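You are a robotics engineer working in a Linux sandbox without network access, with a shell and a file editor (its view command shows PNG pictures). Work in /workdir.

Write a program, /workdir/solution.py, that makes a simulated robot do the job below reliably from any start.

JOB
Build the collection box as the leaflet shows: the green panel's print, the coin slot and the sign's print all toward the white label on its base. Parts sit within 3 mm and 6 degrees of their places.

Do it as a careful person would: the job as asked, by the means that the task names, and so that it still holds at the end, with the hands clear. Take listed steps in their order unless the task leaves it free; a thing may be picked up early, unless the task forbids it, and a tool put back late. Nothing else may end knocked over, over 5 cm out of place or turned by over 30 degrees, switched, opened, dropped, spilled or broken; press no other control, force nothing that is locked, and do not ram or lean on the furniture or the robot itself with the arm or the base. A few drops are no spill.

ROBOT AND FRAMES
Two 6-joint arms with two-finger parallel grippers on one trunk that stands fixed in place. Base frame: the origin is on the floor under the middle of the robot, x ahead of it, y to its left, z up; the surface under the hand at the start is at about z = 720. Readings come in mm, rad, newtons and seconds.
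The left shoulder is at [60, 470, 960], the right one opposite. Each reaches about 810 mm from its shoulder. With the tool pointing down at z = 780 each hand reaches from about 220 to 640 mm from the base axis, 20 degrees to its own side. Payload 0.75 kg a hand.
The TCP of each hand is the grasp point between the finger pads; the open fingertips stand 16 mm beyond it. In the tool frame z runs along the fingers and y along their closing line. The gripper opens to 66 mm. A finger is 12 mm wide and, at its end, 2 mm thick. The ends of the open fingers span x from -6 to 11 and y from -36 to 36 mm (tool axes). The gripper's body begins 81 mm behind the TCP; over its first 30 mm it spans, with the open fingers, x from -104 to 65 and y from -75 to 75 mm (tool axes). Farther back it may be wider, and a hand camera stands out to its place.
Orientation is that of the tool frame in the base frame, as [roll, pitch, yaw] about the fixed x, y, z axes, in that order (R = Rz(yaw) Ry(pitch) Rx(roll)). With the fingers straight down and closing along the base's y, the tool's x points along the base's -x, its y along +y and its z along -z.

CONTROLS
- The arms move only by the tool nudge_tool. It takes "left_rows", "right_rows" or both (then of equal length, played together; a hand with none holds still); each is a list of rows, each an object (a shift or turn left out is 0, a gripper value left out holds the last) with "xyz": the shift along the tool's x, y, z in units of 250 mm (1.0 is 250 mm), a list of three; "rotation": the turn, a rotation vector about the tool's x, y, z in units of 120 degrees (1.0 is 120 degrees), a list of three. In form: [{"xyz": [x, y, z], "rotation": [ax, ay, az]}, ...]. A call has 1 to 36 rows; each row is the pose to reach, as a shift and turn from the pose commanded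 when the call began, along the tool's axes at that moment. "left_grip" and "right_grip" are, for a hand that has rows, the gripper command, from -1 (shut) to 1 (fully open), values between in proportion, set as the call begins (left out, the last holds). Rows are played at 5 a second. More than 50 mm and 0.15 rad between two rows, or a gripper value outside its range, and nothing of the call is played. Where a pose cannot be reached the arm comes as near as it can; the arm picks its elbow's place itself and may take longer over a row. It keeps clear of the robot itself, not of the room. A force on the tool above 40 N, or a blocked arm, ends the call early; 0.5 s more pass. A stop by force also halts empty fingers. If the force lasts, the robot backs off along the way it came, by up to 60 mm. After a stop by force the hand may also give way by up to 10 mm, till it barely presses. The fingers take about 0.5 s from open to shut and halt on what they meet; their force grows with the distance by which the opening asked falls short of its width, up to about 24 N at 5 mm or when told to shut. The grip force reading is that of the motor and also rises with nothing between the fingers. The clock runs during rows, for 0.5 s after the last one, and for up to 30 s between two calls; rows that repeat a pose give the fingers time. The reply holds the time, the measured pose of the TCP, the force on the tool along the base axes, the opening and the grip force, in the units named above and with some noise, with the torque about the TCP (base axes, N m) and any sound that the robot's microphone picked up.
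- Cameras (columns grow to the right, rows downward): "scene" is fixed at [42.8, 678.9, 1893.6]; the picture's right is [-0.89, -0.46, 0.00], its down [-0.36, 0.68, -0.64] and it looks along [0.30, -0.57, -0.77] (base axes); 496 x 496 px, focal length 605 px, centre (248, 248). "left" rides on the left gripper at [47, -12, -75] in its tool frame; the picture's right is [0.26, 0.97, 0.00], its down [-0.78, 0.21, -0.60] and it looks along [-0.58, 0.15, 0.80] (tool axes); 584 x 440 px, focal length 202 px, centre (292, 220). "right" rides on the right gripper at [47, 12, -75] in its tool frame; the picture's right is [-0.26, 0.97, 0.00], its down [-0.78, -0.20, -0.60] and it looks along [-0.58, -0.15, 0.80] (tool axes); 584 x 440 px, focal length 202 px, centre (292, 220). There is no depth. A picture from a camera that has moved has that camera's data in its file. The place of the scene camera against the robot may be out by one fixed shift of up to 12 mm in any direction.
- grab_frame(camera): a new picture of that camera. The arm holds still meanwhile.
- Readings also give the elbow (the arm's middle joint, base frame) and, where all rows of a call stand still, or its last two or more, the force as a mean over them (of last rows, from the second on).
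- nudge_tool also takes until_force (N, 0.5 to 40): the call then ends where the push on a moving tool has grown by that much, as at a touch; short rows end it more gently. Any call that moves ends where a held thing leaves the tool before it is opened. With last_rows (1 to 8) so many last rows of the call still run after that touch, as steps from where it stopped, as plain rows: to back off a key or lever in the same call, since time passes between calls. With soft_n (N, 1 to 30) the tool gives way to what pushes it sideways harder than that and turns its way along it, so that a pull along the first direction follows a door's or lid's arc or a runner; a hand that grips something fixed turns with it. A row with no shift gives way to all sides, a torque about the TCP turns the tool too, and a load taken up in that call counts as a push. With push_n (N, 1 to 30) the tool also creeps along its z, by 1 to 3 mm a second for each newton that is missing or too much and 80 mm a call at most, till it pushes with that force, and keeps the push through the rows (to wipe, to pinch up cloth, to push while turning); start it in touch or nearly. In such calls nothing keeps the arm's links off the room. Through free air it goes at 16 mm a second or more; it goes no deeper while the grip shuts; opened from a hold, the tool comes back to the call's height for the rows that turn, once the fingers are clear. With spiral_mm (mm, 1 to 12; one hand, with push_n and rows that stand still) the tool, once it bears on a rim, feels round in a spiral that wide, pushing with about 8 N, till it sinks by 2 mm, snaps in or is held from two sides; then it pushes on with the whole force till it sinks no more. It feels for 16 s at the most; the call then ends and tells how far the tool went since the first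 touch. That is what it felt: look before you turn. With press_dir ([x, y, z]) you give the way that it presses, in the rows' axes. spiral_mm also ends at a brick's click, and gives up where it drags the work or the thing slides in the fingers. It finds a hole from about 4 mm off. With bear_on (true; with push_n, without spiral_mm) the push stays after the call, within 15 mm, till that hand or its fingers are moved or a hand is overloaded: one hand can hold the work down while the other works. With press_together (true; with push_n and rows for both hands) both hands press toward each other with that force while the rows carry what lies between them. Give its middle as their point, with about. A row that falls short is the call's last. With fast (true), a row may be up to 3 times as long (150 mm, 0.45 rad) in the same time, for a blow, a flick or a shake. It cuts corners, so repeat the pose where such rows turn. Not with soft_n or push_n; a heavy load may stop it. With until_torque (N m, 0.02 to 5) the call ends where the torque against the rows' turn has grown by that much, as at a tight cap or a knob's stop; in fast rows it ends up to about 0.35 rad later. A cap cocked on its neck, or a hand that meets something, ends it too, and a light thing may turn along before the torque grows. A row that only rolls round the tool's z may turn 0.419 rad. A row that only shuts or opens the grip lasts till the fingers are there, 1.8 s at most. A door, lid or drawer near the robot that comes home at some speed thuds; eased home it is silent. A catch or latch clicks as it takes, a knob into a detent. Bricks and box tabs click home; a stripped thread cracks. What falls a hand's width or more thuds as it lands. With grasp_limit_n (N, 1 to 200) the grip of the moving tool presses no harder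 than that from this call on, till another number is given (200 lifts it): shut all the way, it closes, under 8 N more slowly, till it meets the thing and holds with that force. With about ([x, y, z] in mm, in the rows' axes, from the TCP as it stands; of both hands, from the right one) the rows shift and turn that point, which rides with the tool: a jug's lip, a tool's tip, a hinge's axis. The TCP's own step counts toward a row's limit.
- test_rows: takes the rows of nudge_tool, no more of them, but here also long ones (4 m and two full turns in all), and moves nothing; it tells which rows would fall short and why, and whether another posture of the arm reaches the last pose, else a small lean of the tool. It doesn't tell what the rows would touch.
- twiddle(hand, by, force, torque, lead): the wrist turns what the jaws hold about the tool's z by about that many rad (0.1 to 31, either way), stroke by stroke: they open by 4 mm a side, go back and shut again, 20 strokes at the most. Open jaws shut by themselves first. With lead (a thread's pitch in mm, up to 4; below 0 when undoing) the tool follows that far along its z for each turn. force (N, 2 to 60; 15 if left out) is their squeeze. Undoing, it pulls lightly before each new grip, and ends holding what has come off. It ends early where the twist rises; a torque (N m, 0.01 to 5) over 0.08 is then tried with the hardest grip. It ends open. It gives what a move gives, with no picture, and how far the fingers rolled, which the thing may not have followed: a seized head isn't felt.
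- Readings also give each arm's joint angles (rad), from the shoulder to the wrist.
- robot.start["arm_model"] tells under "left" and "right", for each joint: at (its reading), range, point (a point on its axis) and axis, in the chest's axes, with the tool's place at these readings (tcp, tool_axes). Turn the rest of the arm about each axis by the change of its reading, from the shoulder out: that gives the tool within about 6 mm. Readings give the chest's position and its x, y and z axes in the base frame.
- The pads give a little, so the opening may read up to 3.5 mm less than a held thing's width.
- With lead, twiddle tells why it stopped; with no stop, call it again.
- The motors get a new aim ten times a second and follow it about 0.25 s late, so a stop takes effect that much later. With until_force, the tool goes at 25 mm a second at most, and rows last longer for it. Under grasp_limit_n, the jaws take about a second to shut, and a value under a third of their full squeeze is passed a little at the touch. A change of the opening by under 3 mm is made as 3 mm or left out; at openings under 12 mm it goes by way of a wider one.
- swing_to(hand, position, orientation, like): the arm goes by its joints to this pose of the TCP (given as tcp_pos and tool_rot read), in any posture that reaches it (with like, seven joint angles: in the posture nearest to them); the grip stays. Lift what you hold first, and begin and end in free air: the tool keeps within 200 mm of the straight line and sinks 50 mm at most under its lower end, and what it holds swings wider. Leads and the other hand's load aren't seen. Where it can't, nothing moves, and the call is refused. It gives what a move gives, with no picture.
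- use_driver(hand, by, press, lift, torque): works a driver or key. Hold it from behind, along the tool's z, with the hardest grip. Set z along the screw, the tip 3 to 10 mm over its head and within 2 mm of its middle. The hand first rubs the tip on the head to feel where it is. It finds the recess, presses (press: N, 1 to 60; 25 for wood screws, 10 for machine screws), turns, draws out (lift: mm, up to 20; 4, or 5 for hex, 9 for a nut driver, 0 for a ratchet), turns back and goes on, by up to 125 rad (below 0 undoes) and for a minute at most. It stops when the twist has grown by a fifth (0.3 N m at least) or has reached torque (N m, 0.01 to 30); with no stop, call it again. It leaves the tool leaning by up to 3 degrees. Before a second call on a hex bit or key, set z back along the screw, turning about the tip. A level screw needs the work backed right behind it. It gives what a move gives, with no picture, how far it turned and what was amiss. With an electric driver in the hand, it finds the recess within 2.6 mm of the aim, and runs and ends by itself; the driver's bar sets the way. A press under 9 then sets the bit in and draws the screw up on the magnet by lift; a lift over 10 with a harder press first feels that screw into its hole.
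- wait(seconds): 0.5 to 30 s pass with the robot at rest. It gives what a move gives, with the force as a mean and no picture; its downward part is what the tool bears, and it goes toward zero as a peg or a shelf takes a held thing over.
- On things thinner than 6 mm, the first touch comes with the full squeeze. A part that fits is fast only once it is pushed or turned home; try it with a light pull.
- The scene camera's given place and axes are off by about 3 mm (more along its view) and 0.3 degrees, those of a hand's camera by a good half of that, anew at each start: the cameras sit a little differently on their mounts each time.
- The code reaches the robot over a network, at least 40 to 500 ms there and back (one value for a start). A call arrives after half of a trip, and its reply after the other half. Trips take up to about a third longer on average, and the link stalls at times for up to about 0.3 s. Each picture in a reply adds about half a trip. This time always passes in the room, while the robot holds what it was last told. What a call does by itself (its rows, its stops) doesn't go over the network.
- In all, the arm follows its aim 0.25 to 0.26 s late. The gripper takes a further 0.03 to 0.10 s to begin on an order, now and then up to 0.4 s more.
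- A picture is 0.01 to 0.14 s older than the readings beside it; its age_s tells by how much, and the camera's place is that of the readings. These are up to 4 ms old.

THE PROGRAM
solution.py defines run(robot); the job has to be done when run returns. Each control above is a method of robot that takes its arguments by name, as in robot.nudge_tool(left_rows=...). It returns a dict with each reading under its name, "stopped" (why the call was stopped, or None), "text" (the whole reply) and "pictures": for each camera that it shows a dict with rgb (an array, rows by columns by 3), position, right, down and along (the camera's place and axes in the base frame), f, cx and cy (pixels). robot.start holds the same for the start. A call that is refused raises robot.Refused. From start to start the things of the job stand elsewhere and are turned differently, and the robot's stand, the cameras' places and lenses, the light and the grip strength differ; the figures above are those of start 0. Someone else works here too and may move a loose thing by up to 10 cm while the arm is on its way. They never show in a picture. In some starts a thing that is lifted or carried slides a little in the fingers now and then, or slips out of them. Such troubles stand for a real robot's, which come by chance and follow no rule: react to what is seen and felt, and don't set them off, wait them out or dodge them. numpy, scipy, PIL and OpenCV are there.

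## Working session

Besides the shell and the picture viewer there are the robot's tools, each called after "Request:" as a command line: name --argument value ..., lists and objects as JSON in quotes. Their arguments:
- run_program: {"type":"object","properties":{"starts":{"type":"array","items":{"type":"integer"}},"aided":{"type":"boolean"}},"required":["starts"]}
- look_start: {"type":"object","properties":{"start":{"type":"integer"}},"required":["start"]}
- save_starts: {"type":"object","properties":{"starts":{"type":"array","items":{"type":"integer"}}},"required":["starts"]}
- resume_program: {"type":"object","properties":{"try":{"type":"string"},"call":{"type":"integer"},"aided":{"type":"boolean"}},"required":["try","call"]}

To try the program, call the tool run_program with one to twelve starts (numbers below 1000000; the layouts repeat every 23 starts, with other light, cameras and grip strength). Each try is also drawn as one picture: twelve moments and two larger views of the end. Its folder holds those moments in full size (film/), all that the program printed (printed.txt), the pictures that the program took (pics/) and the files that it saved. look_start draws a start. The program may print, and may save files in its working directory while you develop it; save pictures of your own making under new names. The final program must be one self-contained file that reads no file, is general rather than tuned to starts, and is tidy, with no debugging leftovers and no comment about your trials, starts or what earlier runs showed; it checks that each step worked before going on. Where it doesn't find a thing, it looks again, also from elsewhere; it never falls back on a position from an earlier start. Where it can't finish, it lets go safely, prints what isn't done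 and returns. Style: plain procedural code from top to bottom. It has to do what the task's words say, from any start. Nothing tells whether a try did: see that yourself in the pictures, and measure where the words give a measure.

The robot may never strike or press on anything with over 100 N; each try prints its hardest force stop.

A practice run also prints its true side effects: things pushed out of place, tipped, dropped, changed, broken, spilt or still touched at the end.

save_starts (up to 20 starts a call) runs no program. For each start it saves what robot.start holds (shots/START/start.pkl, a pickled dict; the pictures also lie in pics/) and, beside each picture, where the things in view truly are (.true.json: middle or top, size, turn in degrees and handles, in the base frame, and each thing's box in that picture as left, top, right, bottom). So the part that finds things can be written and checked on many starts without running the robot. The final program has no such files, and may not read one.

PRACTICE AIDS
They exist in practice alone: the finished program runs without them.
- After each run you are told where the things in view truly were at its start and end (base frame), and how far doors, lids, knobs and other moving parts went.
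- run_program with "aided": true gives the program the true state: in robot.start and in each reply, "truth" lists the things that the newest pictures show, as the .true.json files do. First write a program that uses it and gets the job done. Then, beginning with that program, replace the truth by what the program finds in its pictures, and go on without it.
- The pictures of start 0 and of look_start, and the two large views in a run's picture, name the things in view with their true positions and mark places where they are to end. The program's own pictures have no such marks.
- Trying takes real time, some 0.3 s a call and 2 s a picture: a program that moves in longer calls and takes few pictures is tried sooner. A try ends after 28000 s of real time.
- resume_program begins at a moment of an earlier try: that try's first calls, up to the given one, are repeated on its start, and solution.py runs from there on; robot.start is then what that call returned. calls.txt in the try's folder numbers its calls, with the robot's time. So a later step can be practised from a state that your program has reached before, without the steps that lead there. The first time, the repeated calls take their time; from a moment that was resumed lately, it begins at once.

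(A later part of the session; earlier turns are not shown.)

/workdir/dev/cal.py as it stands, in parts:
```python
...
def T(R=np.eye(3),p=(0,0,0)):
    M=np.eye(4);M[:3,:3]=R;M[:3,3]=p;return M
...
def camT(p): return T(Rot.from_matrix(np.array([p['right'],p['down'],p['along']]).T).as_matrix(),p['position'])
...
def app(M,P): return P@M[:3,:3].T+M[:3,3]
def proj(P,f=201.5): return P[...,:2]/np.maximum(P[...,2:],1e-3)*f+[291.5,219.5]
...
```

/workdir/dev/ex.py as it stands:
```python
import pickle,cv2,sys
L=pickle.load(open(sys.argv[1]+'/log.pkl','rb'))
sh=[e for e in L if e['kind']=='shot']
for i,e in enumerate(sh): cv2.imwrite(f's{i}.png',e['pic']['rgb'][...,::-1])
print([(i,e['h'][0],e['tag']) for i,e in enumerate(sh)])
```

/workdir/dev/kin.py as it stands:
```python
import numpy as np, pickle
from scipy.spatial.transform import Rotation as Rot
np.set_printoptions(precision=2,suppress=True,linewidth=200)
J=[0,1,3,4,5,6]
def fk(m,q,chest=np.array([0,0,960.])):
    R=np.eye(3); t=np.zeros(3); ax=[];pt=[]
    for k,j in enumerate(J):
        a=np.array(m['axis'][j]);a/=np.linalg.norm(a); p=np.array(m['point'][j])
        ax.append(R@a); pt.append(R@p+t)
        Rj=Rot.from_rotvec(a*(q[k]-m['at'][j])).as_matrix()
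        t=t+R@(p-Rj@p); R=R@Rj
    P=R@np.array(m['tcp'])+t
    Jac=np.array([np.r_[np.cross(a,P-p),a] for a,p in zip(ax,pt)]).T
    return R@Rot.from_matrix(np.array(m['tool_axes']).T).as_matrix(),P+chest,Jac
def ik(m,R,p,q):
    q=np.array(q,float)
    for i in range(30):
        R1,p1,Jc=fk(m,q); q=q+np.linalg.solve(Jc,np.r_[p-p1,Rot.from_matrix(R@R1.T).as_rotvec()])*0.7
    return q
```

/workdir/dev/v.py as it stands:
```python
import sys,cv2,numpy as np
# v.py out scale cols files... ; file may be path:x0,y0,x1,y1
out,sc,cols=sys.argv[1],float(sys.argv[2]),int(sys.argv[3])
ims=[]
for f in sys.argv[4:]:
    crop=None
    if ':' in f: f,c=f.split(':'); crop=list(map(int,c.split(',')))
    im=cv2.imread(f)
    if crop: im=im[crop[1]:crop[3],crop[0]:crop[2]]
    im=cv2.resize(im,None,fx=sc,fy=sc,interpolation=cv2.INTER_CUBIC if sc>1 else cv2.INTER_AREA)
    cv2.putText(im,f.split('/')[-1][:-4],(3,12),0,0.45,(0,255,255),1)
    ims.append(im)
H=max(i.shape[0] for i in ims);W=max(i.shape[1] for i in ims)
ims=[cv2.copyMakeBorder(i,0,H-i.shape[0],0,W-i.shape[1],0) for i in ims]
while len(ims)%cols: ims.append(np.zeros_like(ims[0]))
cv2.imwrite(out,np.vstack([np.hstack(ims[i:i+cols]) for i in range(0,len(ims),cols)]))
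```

View /workdir/start0/pics/000_scene.png

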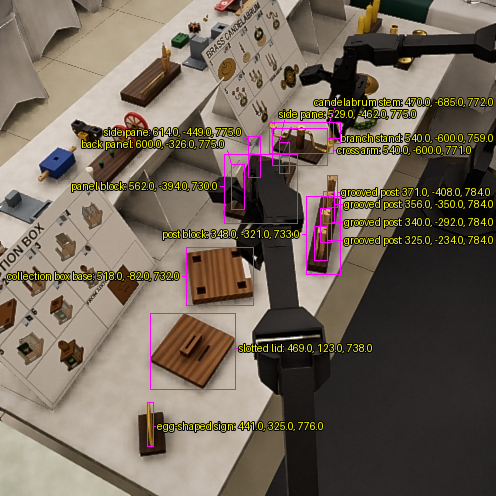

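View /workdir/start0/pics/000_right.png

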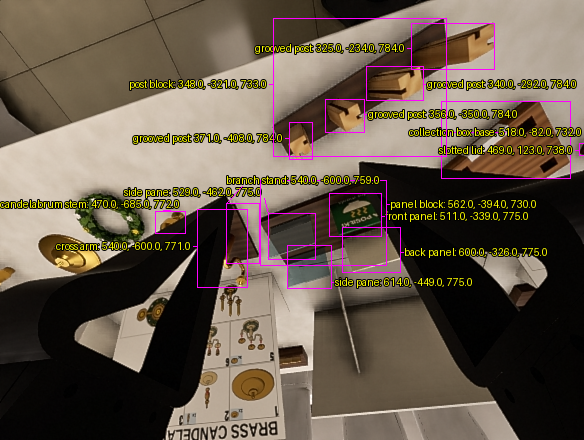

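View /workdir/start0/pics/000_left.png

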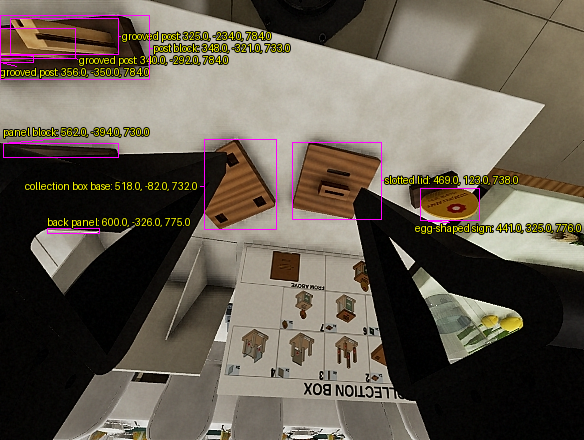

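```bash
cd /workdir/dev; cat e5.py; cat a5.py; python3 - <<'E'
from kin import *
L=pickle.load(open('../runs/008_start0/log.pkl','rb')); m=L[0]['r']['arm_model']['right']
np.set_printoptions(precision=1)
prev=None;n=0
for e in L[1:]:
    if e['kind']=='shot' or e['h']!='right': continue
    q=np.array(e['r']['right_joint angles'])[J]; R,p=e['cmd']['right']; c=ik(m,R,p,q)
    if prev is not None and n<60: print(n,'dc',(c-prev[0])*1e3,'dq',(q-prev[1])*1e3,'e',(c-q)*1e3)
    prev=(c,q);n+=1
print(n)
E
```

```text
def foot(R,p): return p+R[:,2]*70
def run(robot):
    begin(robot); S['quiet']=True; out={}
    try:
        swing('left',[300,250,950],down(-20))
        P=np.array([400,-70,900.]); R=down(45); swing('right',P,R)
        def now(): return foot(*pose('right'))
        # still rows
        a=[]
        for i in range(8): move('right',P,R,hold=1); a.append(now())
        print('still',np.round(np.diff(a,axis=0),1).tolist())
        # open-loop descents
        for name,dz,nrows,n in[('0.5x1',.5,1,24),('1x1',1,1,20),('1x4',1,4,20),('2x1',2,1,16),('2x6',2,6,16),('4x2',4,2,12),('4x10',4,10,12)]:
            move('right',P+[0,0,20],R); move('right',P,R,step=4); a=[now()]
            for i in range(1,n+1):
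                move('right',P-[0,0,dz*i],R,step=dz/nrows+1e-6,hold=0); a.append(now())
            a=np.array(a); d=np.diff(a,axis=0)[3:]; u=np.array([[.65,.76,0],[-.76,.65,0],[0,0,1]])
            print(name,'step sd',np.round((d@u.T).std(0),2),'pos sd',np.round((a[3:]@u.T).std(0),2))
            print('   rad',np.round((a-a[0])@u[0],1).tolist()); print('   tan',np.round((a-a[0])@u[1],1).tolist())
        # integral feedback
        rng=np.random.default_rng(1)
        for g in(.5,1):
            for t in range(4):
                move('right',P+[0,0,20],R); move('right',P,R,step=4); tgt=now()+rng.normal(size=3)*[1.5,1.5,0]; es=[]
                for i in range(12):
                    move('right',S['cmd']['right'][1]+g*(tgt-now()),R,hold=0); es.append(np.linalg.norm((tgt-now())[:2]))
                print('gain',g,np.round(es,1).tolist())
    finally: end()
from cal import *
tiles=[]
for s in range(23):
    d=pickle.load(open(f'../shots/{s}/start.pkl','rb')); o=[]
    for h in('left','right'):
        X=np.linalg.inv(T(Rot.from_euler('xyz',d[h+'_tool_rot']).as_matrix(),d[h+'_tcp_pos']))@camT(d['pictures'][h])
        if s==0: globals()['X0'+h]=X
        o.append(X[:3,3]); o.append(np.degrees(Rot.from_matrix(X[:3,:3]@globals()['X0'+h][:3,:3].T).as_rotvec()))
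    if s<8: print(s,*o)
    if s<12: tiles.append(cv2.resize(d['pictures']['right']['rgb'][140:240,200:400,::-1],None,fx=2,fy=2))
cv2.imwrite('m.png',np.vstack([np.hstack(tiles[i:i+4]) for i in(0,4,8)]))
ims=[pickle.load(open(f'../shots/{s}/start.pkl','rb'))['pictures'][h]['rgb'][...,::-1] for s,h in zip(range(3,23),['left','right']*10)]
cv2.imwrite('m2.png',cv2.resize(np.vstack([np.hstack([i[:330] for i in ims[i:i+4]]) for i in range(0,20,4)]),None,fx=.7,fy=.7,interpolation=cv2.INTER_AREA))
1 dc [0. 0. 0. 0. 0. 0.] dq [0. 0. 0. 0. 0. 0.] e [ -2.8  -8.8 -16.4   2.1  -3.4  -7. ]
2 dc [0. 0. 0. 0. 0. 0.] dq [0. 0. 0. 0. 0. 0.] e [ -2.8  -8.8 -16.4   2.1  -3.4  -7. ]
3 dc [0. 0. 0. 0. 0. 0.] dq [0. 0. 0. 0. 0. 0.] e [ -2.8  -8.8 -16.4   2.1  -3.4  -7. ]
4 dc [0. 0. 0. 0. 0. 0.] dq [0. 0. 0. 0. 0. 0.] e [ -2.8  -8.8 -16.4   2.1  -3.4  -7. ]
5 dc [0. 0. 0. 0. 0. 0.] dq [0. 0. 0. 0. 0. 0.] e [ -2.8  -8.8 -16.4   2.1  -3.4  -7. ]
6 dc [0. 0. 0. 0. 0. 0.] dq [0. 0. 0. 0. 0. 0.] e [ -2.8  -8.8 -16.4   2.1  -3.4  -7. ]
7 dc [0. 0. 0. 0. 0. 0.] dq [0. 0. 0. 0. 0. 0.] e [ -2.8  -8.8 -16.4   2.1  -3.4  -7. ]
8 dc [0. 0. 0. 0. 0. 0.] dq [0. 0. 0. 0. 0. 0.] e [ -2.8  -8.8 -16.4   2.1  -3.4  -7. ]
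9 dc [  0.  -14.6 -41.8  -0.   56.4   0. ] dq [  0.   0. -42.   0.  54.  -1.] e [ -2.8 -23.3 -16.2   2.1  -1.   -6. ]
10 dc [ -0.   14.6  41.8   0.  -56.4  -0. ] dq [  0.   5.  16.   0. -47.   0.] e [ -2.8 -13.8   9.6   2.1 -10.4  -6. ]
11 dc [-0.   0.4  1.   0.  -1.4 -0. ] dq [0. 0. 0. 0. 0. 0.] e [ -2.8 -13.4  10.5   2.1 -11.8  -6. ]
12 dc [-0.   0.4  1.   0.  -1.4 -0. ] dq [ 0.  0.  7.  0. -7.  0.] e [ -2.8 -12.9   4.5   2.1  -6.1  -6. ]
13 dc [-0.   0.4  0.9  0.  -1.4 -0. ] dq [0. 0. 0. 0. 0. 0.] e [ -2.8 -12.5   5.4   2.1  -7.5  -6. ]
14 dc [-0.   0.4  0.9  0.  -1.4 -0. ] dq [ 0.  0.  2.  0. -2.  0.] e [ -2.8 -12.1   4.4   2.1  -6.9  -6. ]
15 dc [-0.   0.4  0.9  0.  -1.4 -0. ] dq [0. 0. 0. 0. 0. 0.] e [ -2.8 -11.7   5.3   2.1  -8.2  -6. ]
16 dc [-0.   0.4  0.9  0.  -1.4 -0. ] dq [ 0.  0.  5.  0. -3.  0.] e [ -2.8 -11.2   1.3   2.1  -6.6  -6. ]
17 dc [-0.   0.4  0.9  0.  -1.4 -0. ] dq [0. 0. 0. 0. 0. 0.] e [ -2.8 -10.8   2.2   2.1  -8.   -6. ]
18 dc [-0.   0.4  0.9  0.  -1.4 -0. ] dq [ 0.  0.  5.  0. -6.  0.] e [ -2.8 -10.4  -1.9   2.1  -3.3  -6. ]
19 dc [-0.   0.4  0.9  0.  -1.4 -0. ] dq [0. 0. 2. 0. 0. 0.] e [-2.8 -9.9 -2.9  2.1 -4.7 -6. ]
20 dc [-0.   0.4  0.9  0.  -1.4 -0. ] dq [ 0.  0.  0.  0. -3.  0.] e [-2.8 -9.5 -2.   2.1 -3.1 -6. ]
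21 dc [-0.   0.4  0.9  0.  -1.4 -0. ] dq [0. 0. 0. 0. 0. 0.] e [-2.8 -9.1 -1.1  2.1 -4.4 -6. ]
22 dc [-0.   0.4  0.9  0.  -1.4 -0. ] dq [0. 0. 0. 0. 0. 0.] e [-2.8 -8.6 -0.2  2.1 -5.8 -6. ]
23 dc [-0.   0.4  0.9  0.  -1.4 -0. ] dq [ 0.  0.  2.  0. -2.  0.] e [-2.8 -8.2 -1.3  2.1 -5.1 -6. ]
24 dc [-0.   0.4  0.9  0.  -1.4 -0. ] dq [0. 2. 0. 0. 0. 0.] e [-2.8 -9.7 -0.4  2.1 -6.5 -6. ]
25 dc [-0.   0.5  0.9  0.  -1.4 -0. ] dq [ 0.  2.  1.  0. -3.  0.] e [ -2.8 -11.3  -0.5   2.1  -4.8  -6. ]
26 dc [-0.   0.5  0.9  0.  -1.3 -0. ] dq [ 0. -2.  0.  0. -2.  0.] e [-2.8 -8.8  0.4  2.1 -4.2 -6. ]
27 dc [-0.   0.5  0.9  0.  -1.3 -0. ] dq [0. 2. 0. 0. 0. 0.] e [ -2.8 -10.4   1.3   2.1  -5.5  -6. ]
28 dc [-0.   0.5  0.9  0.  -1.3 -0. ] dq [-2.  0.  2.  0. -2.  0.] e [-0.8 -9.9  0.2  2.1 -4.9 -6. ]
29 dc [-0.   0.5  0.9  0.  -1.3 -0. ] dq [0. 0. 0. 0. 0. 0.] e [-0.8 -9.5  1.1  2.1 -6.2 -6. ]
30 dc [-0.   0.5  0.9  0.  -1.3 -0. ] dq [0. 5. 0. 0. 0. 0.] e [ -0.8 -14.    2.    2.1  -7.6  -6. ]
31 dc [-0.   0.5  0.9  0.  -1.3 -0. ] dq [ 0.  0.  0.  0. -3.  0.] e [ -0.8 -13.5   2.8   2.1  -5.9  -6. ]
32 dc [-0.   0.5  0.9  0.  -1.3 -0. ] dq [0. 2. 0. 0. 0. 0.] e [ -0.8 -15.1   3.7   2.1  -7.2  -6. ]
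33 dc [-0.   0.5  0.9  0.  -1.3 -0. ] dq [0. 0. 0. 0. 0. 0.] e [ -0.8 -14.6   4.6   2.1  -8.6  -6. ]
34 dc [-0.   0.5  0.9  0.  -1.3 -0. ] dq [ 0.  0.  4.  0. -6.  0.] e [ -0.8 -14.1   1.4   2.1  -3.9  -6. ]
35 dc [  0.  -25.2 -63.7  -0.   88.9   0. ] dq [  2.   0. -54.   0.  88.  -2.] e [ -2.8 -39.3  -8.2   2.1  -3.   -4. ]
36 dc [ -0.   14.6  41.8   0.  -56.4  -0. ] dq [  0.   0.  31.   0. -53.   0.] e [ -2.8 -24.8   2.6   2.1  -6.4  -4. ]
37 dc [-0.   0.8  1.9  0.  -2.7 -0. ] dq [ 0.  0.  2.  0. -3.  0.] e [ -2.8 -23.9   2.5   2.1  -6.1  -4. ]
38 dc [-0.   0.8  1.9  0.  -2.7 -0. ] dq [ 0.  0.  0.  0. -4.  0.] e [ -2.8 -23.1   4.4   2.1  -4.9  -4. ]
39 dc [-0.   0.9  1.9  0.  -2.7 -0. ] dq [0. 0. 0. 0. 0. 0.] e [ -2.8 -22.2   6.3   2.1  -7.6  -4. ]
40 dc [-0.   0.9  1.9  0.  -2.7 -0. ] dq [ 0.  0.  7.  0. -7.  2.] e [ -2.8 -21.4   1.1   2.1  -3.3  -6. ]
41 dc [-0.   0.9  1.8  0.  -2.7 -0. ] dq [ 0.  0.  0.  0.  0. -2.] e [ -2.8 -20.5   3.    2.1  -6.1  -4. ]
42 dc [-0.   0.9  1.8  0.  -2.7 -0. ] dq [ 0.  0.  2.  0. -3.  0.] e [ -2.8 -19.6   2.8   2.1  -5.8  -4. ]
43 dc [-0.   0.9  1.8  0.  -2.7 -0. ] dq [ 0.  0.  0.  0. -2.  0.] e [ -2.8 -18.7   4.6   2.1  -6.5  -4. ]
44 dc [-0.   0.9  1.8  0.  -2.7 -0. ] dq [-2.  0.  3.  0. -3.  2.] e [ -0.8 -17.8   3.4   2.1  -6.2  -6. ]
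45 dc [-0.   0.9  1.8  0.  -2.7 -0. ] dq [ 0.  0.  3.  0. -4.  0.] e [ -0.8 -16.9   2.2   2.1  -4.9  -6. ]
46 dc [-0.   0.9  1.8  0.  -2.7 -0. ] dq [ 0.  0.  4.  0. -3.  0.] e [ -0.8 -16.   -0.    2.1  -4.6  -6. ]
47 dc [-0.   0.9  1.7  0.  -2.7 -0. ] dq [ 0.  0.  3.  0. -4.  0.] e [ -0.8 -15.1  -1.3   2.1  -3.2  -6. ]
48 dc [-0.   0.9  1.7  0.  -2.7 -0. ] dq [ 0.  0.  6.  0. -3.  0.] e [ -0.8 -14.1  -5.6   2.1  -2.9  -6. ]
49 dc [-0.   1.   1.7  0.  -2.7 -0. ] dq [ 0.  0.  0.  0. -2.  0.] e [ -0.8 -13.2  -3.8   2.1  -3.6  -6. ]
50 dc [-0.   1.   1.7  0.  -2.7 -0. ] dq [ 0.  0.  0.  0. -2.  0.] e [ -0.8 -12.2  -2.1   2.1  -4.2  -6. ]
51 dc [-0.   1.   1.7  0.  -2.7 -0. ] dq [ 0.  0.  3.  0. -3.  0.] e [ -0.8 -11.2  -3.5   2.1  -3.9  -6. ]
52 dc [-0.   1.   1.7  0.  -2.6 -0. ] dq [0. 2. 0. 0. 0. 0.] e [ -0.8 -12.3  -1.8   2.1  -6.5  -6. ]
53 dc [-0.   1.   1.7  0.  -2.6 -0. ] dq [ 0.  1.  0.  0. -4.  0.] e [ -0.8 -12.3  -0.1   2.1  -5.2  -6. ]
54 dc [-0.   1.   1.6  0.  -2.6 -0. ] dq [ 0.  0.  4.  0. -5.  0.] e [ -0.8 -11.3  -2.5   2.1  -2.8  -6. ]
55 dc [-0.   1.   1.6  0.  -2.6 -0. ] dq [ 0.  0.  0.  0. -2.  0.] e [ -0.8 -10.3  -0.9   2.1  -3.5  -6. ]
56 dc [-0.   1.   1.6  0.  -2.6 -0. ] dq [0. 0. 0. 0. 0. 0.] e [-0.8 -9.3  0.8  2.2 -6.1 -6. ]
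57 dc [  0.  -33.1 -77.   -0.  110.1   0. ] dq [  2.  -3. -60.   0. 103.  -2.] e [ -2.8 -39.3 -16.2   2.1   1.   -4. ]
58 dc [ -0.   14.6  41.8   0.  -56.4  -0. ] dq [  0.   0.  16.   0. -47.   0.] e [ -2.8 -24.8   9.6   2.1  -8.4  -4. ]
59 dc [-0.   0.8  1.9  0.  -2.7 -0. ] dq [ 0.  2.  7.  0. -5.  0.] e [ -2.8 -25.9   4.5   2.1  -6.1  -4. ]
255
```

```bash
cd /workdir/dev; python3 ex.py ../runs/006_start0 >/dev/null; ls ../runs/004_start0/pics | tr '\n' ' ' | head -c 600; python3 v.py m.png 1.0 3 s26.png:0,0,584,330 s27.png:0,0,584,330 s28.png:0,0,584,330 s29.png:0,0,584,330 s30.png:0,0,584,330 s31.png:0,0,584,330; python3 - <<'E'
import json,glob
for s in (0,1,2,3):
  seen={}
  for f in glob.glob(f'../shots/{s}/pics/*.true.json'):
    for t in json.load(open(f))['things']:
        if 'sign' in t['name']: seen[t['name']]=t
  print([ (t['name'],t['centre'],t['size'],t['yaw'],t['tilt']) for t in seen.values()])
E
```

```text
000_left.json 000_left.png 000_right.json 000_right.png 000_scene.json 000_scene.png 002_right.json 002_right.png 004_right.json 004_right.png 007_right.json 007_right.png 009_right.json 009_right.png 013_left.json 013_left.png 016_left.json 016_left.png 018_left.json 018_left.png 020_left.json 020_left.png 023_left.json 023_left.png 025_left.json 025_left.png 028_left.json 028_left.png 030_left.json 030_left.png 032_left.json 032_left.png 035_left.json 035_left.png 037_left.json 037_left.png 040_left.json 040_left.png [('egg-shaped sign', [441.0, 325.0, 776.0], [81.0, 4.0, 102.0], -54.0, 3)]
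[('egg-shaped sign', [442.0, 301.0, 776.0], [81.0, 4.0, 102.0], -58.0, 3)]
[('egg-shaped sign', [454.0, 365.0, 776.0], [81.0, 4.0, 102.0], -78.0, 3)]
[('egg-shaped sign', [500.0, 319.0, 776.0], [81.0, 4.0, 102.0], -79.0, 3)]
```

View /workdir/dev/m.png

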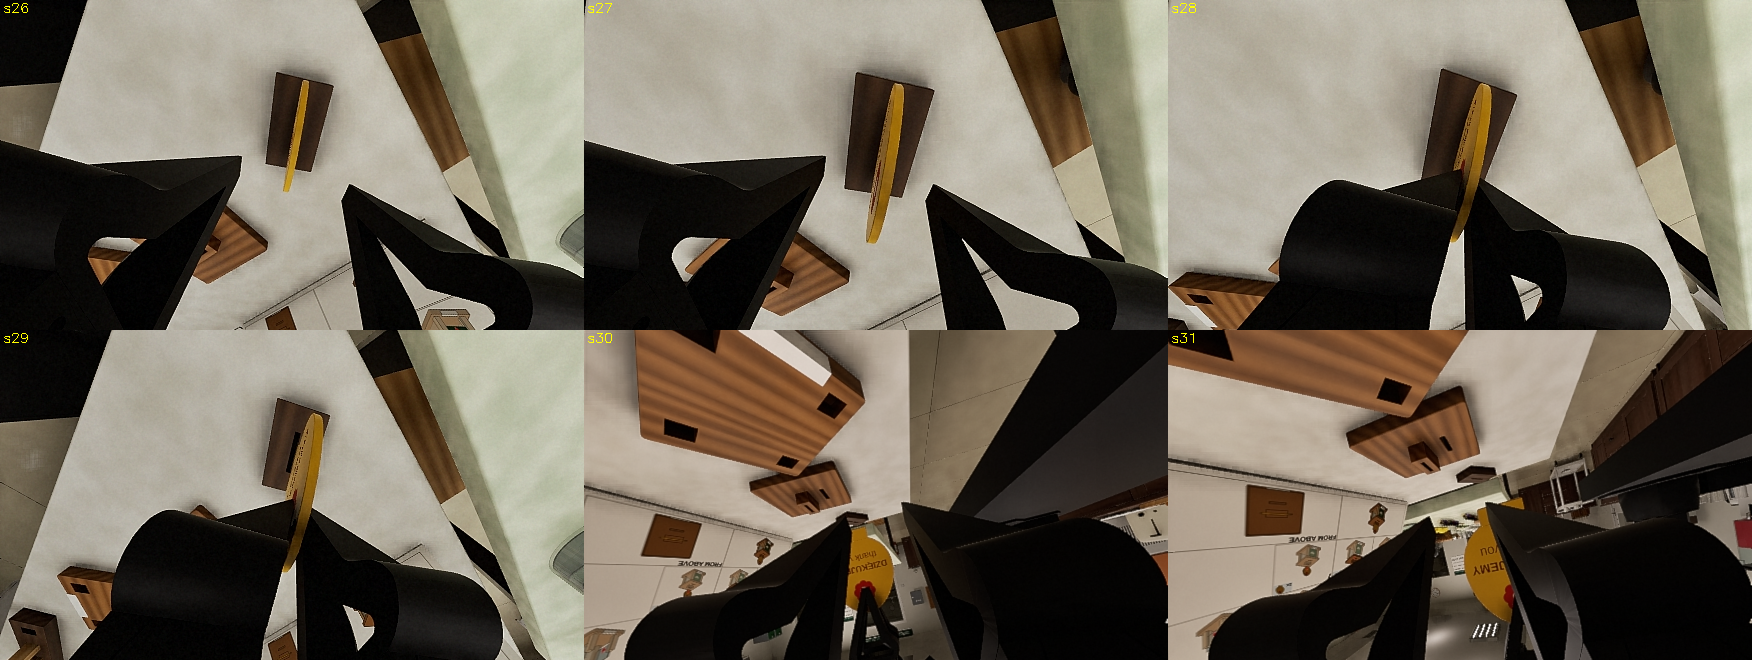

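```bash
cd /workdir/dev; cat > t1.py <<'E'
from cal import *
import json
# rectify the sign's face from run 004 picture 040 and 006 s31
import PIL.Image as I
j=json.load(open('../runs/004_start0/pics/040_left.json')); print({k:j[k] for k in j if k!='rgb'})
E
python3 t1.py | cut -c1-600; python3 v.py m.png 2 2 ../runs/004_start0/pics/040_left.png:100,0,500,260 s31.png:200,100,450,330
```

```text
{'position': [374.6, 288.4, 932.7], 'right': [-0.7018, 0.7099, -0.0595], 'down': [0.4564, 0.5122, 0.7276], 'along': [0.547, 0.4835, -0.6835], 'f': 201.5, 'cx': 292.0, 'cy': 220.0, 'age_s': 0.129}
```

View /workdir/dev/m.png

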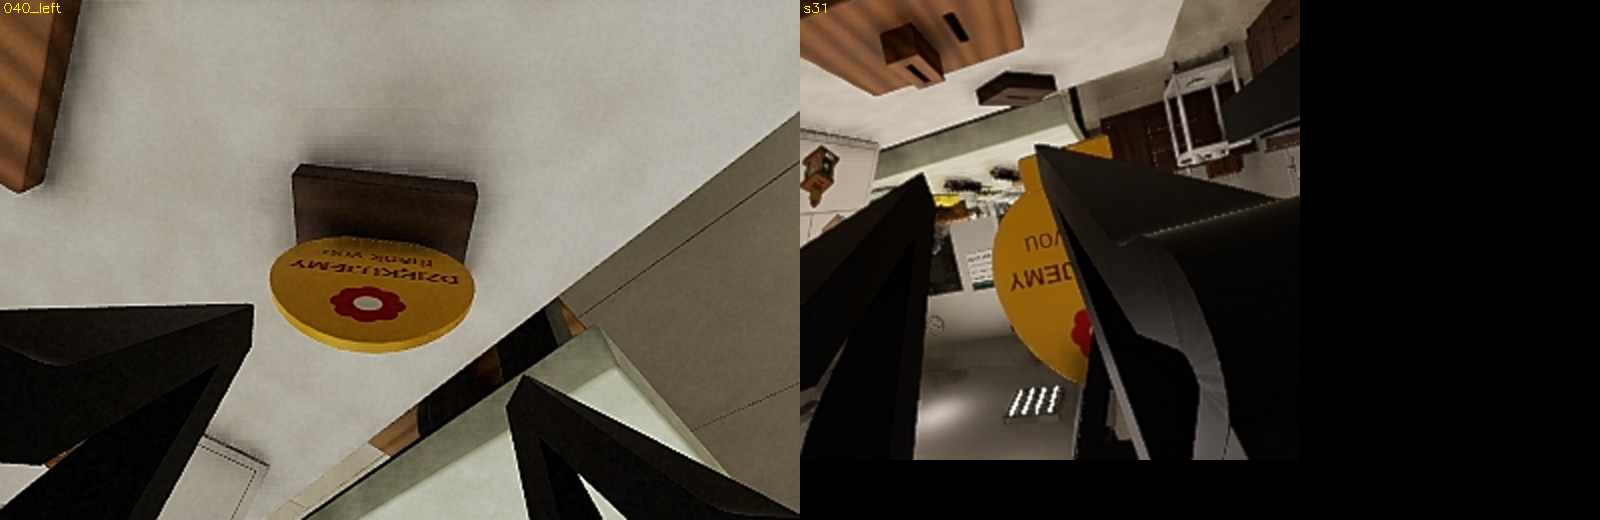

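```bash
cd /workdir/dev; cat > t2.py <<'E'
from kin import *
np.set_printoptions(precision=1)
for h in('right','left'):
  D=[]
  for run in('005','006','007'):
    L=pickle.load(open(f'../runs/{run}_start0/log.pkl','rb')); m=L[0]['r']['arm_model'][h]; pq=np.array(L[0]['r'][h+'_joint angles'])[J]
    for e in L[1:]:
        if e['kind']=='shot' or e['h']!=h: continue
        q=np.array(e['r'][h+'_joint angles'])[J]; R,p=e['cmd'][h]; c=ik(m,R,p,q)
        Jc=fk(m,q)[2]
        if abs(c-q).max()<.08: D.append((c-q,q-pq,Jc[2]))
        pq=q
  D=np.array(D)
  for j in range(6):
    ok=abs(D[:,1,j])>.015; 
    if ok.sum()<5: continue
    A=np.c_[D[ok,2,j]/500,np.sign(D[ok,1,j]),np.ones(ok.sum())]; y=D[ok,0,j]*1e3
    x=np.linalg.solve(A.T@A+np.diag([.01,0,.5]),A.T@y); print(h,j,ok.sum(),x,'rms',(A@x-y).std().round(1),'lever',D[ok,2,j].min().round(),D[ok,2,j].max().round())
E
python3 t2.py; cat > t3.py <<'E'
from cal import *
import json
tiles=[]
for s in range(0,23,2):
    d=pickle.load(open(f'../shots/{s}/start.pkl','rb')); row=[]
    g=np.stack(np.meshgrid(np.arange(520,-720,-3.),np.arange(760,100,-3.)),-1)[...,::-1]; P=np.dstack([g,np.full(g.shape[:2],720.)])
    im=[]
    for h in('left','right'):
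        p=d['pictures'][h]; u=proj(app(np.linalg.inv(camT(p)),P)).astype(np.float32); im.append(cv2.remap(p['rgb'][...,::-1],u[...,0],u[...,1],cv2.INTER_LINEAR))
    r=np.where((g[...,1]>-180)[...,None],im[0],im[1]).copy()
    for x in(200,250,300): r[int((760-x)/3),::4]=(0,0,255)
    cv2.putText(r,str(s),(5,15),0,.5,(0,255,255)); tiles.append(r)
cv2.imwrite('m.png',np.vstack([np.hstack(tiles[i:i+4]) for i in(0,4,8)]))
E
python3 t3.py
```

```text
right 0 45 [0.  4.4 1.1] rms 5.6 lever 0.0 0.0
right 1 61 [15.9 10.  -2.5] rms 6.0 lever -556.0 -275.0
right 2 80 [22.4  6.4  3.8] rms 5.1 lever -338.0 -223.0
right 3 31 [29.1  1.  -0.3] rms 4.6 lever -14.0 142.0
right 4 73 [26.2  1.4 -0.6] rms 3.4 lever -63.0 173.0
right 5 67 [-0.1  4.5  0.9] rms 3.6 lever -0.0 0.0
left 0 11 [ 0.   3.2 -0.4] rms 3.2 lever -0.0 -0.0
left 1 20 [24.1 13.8  5.1] rms 4.1 lever -539.0 -324.0
left 2 19 [12.3  6.8 -3.3] rms 6.6 lever -354.0 -226.0
left 3 9 [27.1  1.5  3.8] rms 7.4 lever -0.0 107.0
left 4 20 [22.1  2.1  0.3] rms 4.8 lever -87.0 87.0
left 5 15 [-0.1  5.1 -1. ] rms 6.5 lever -0.0 0.0
```

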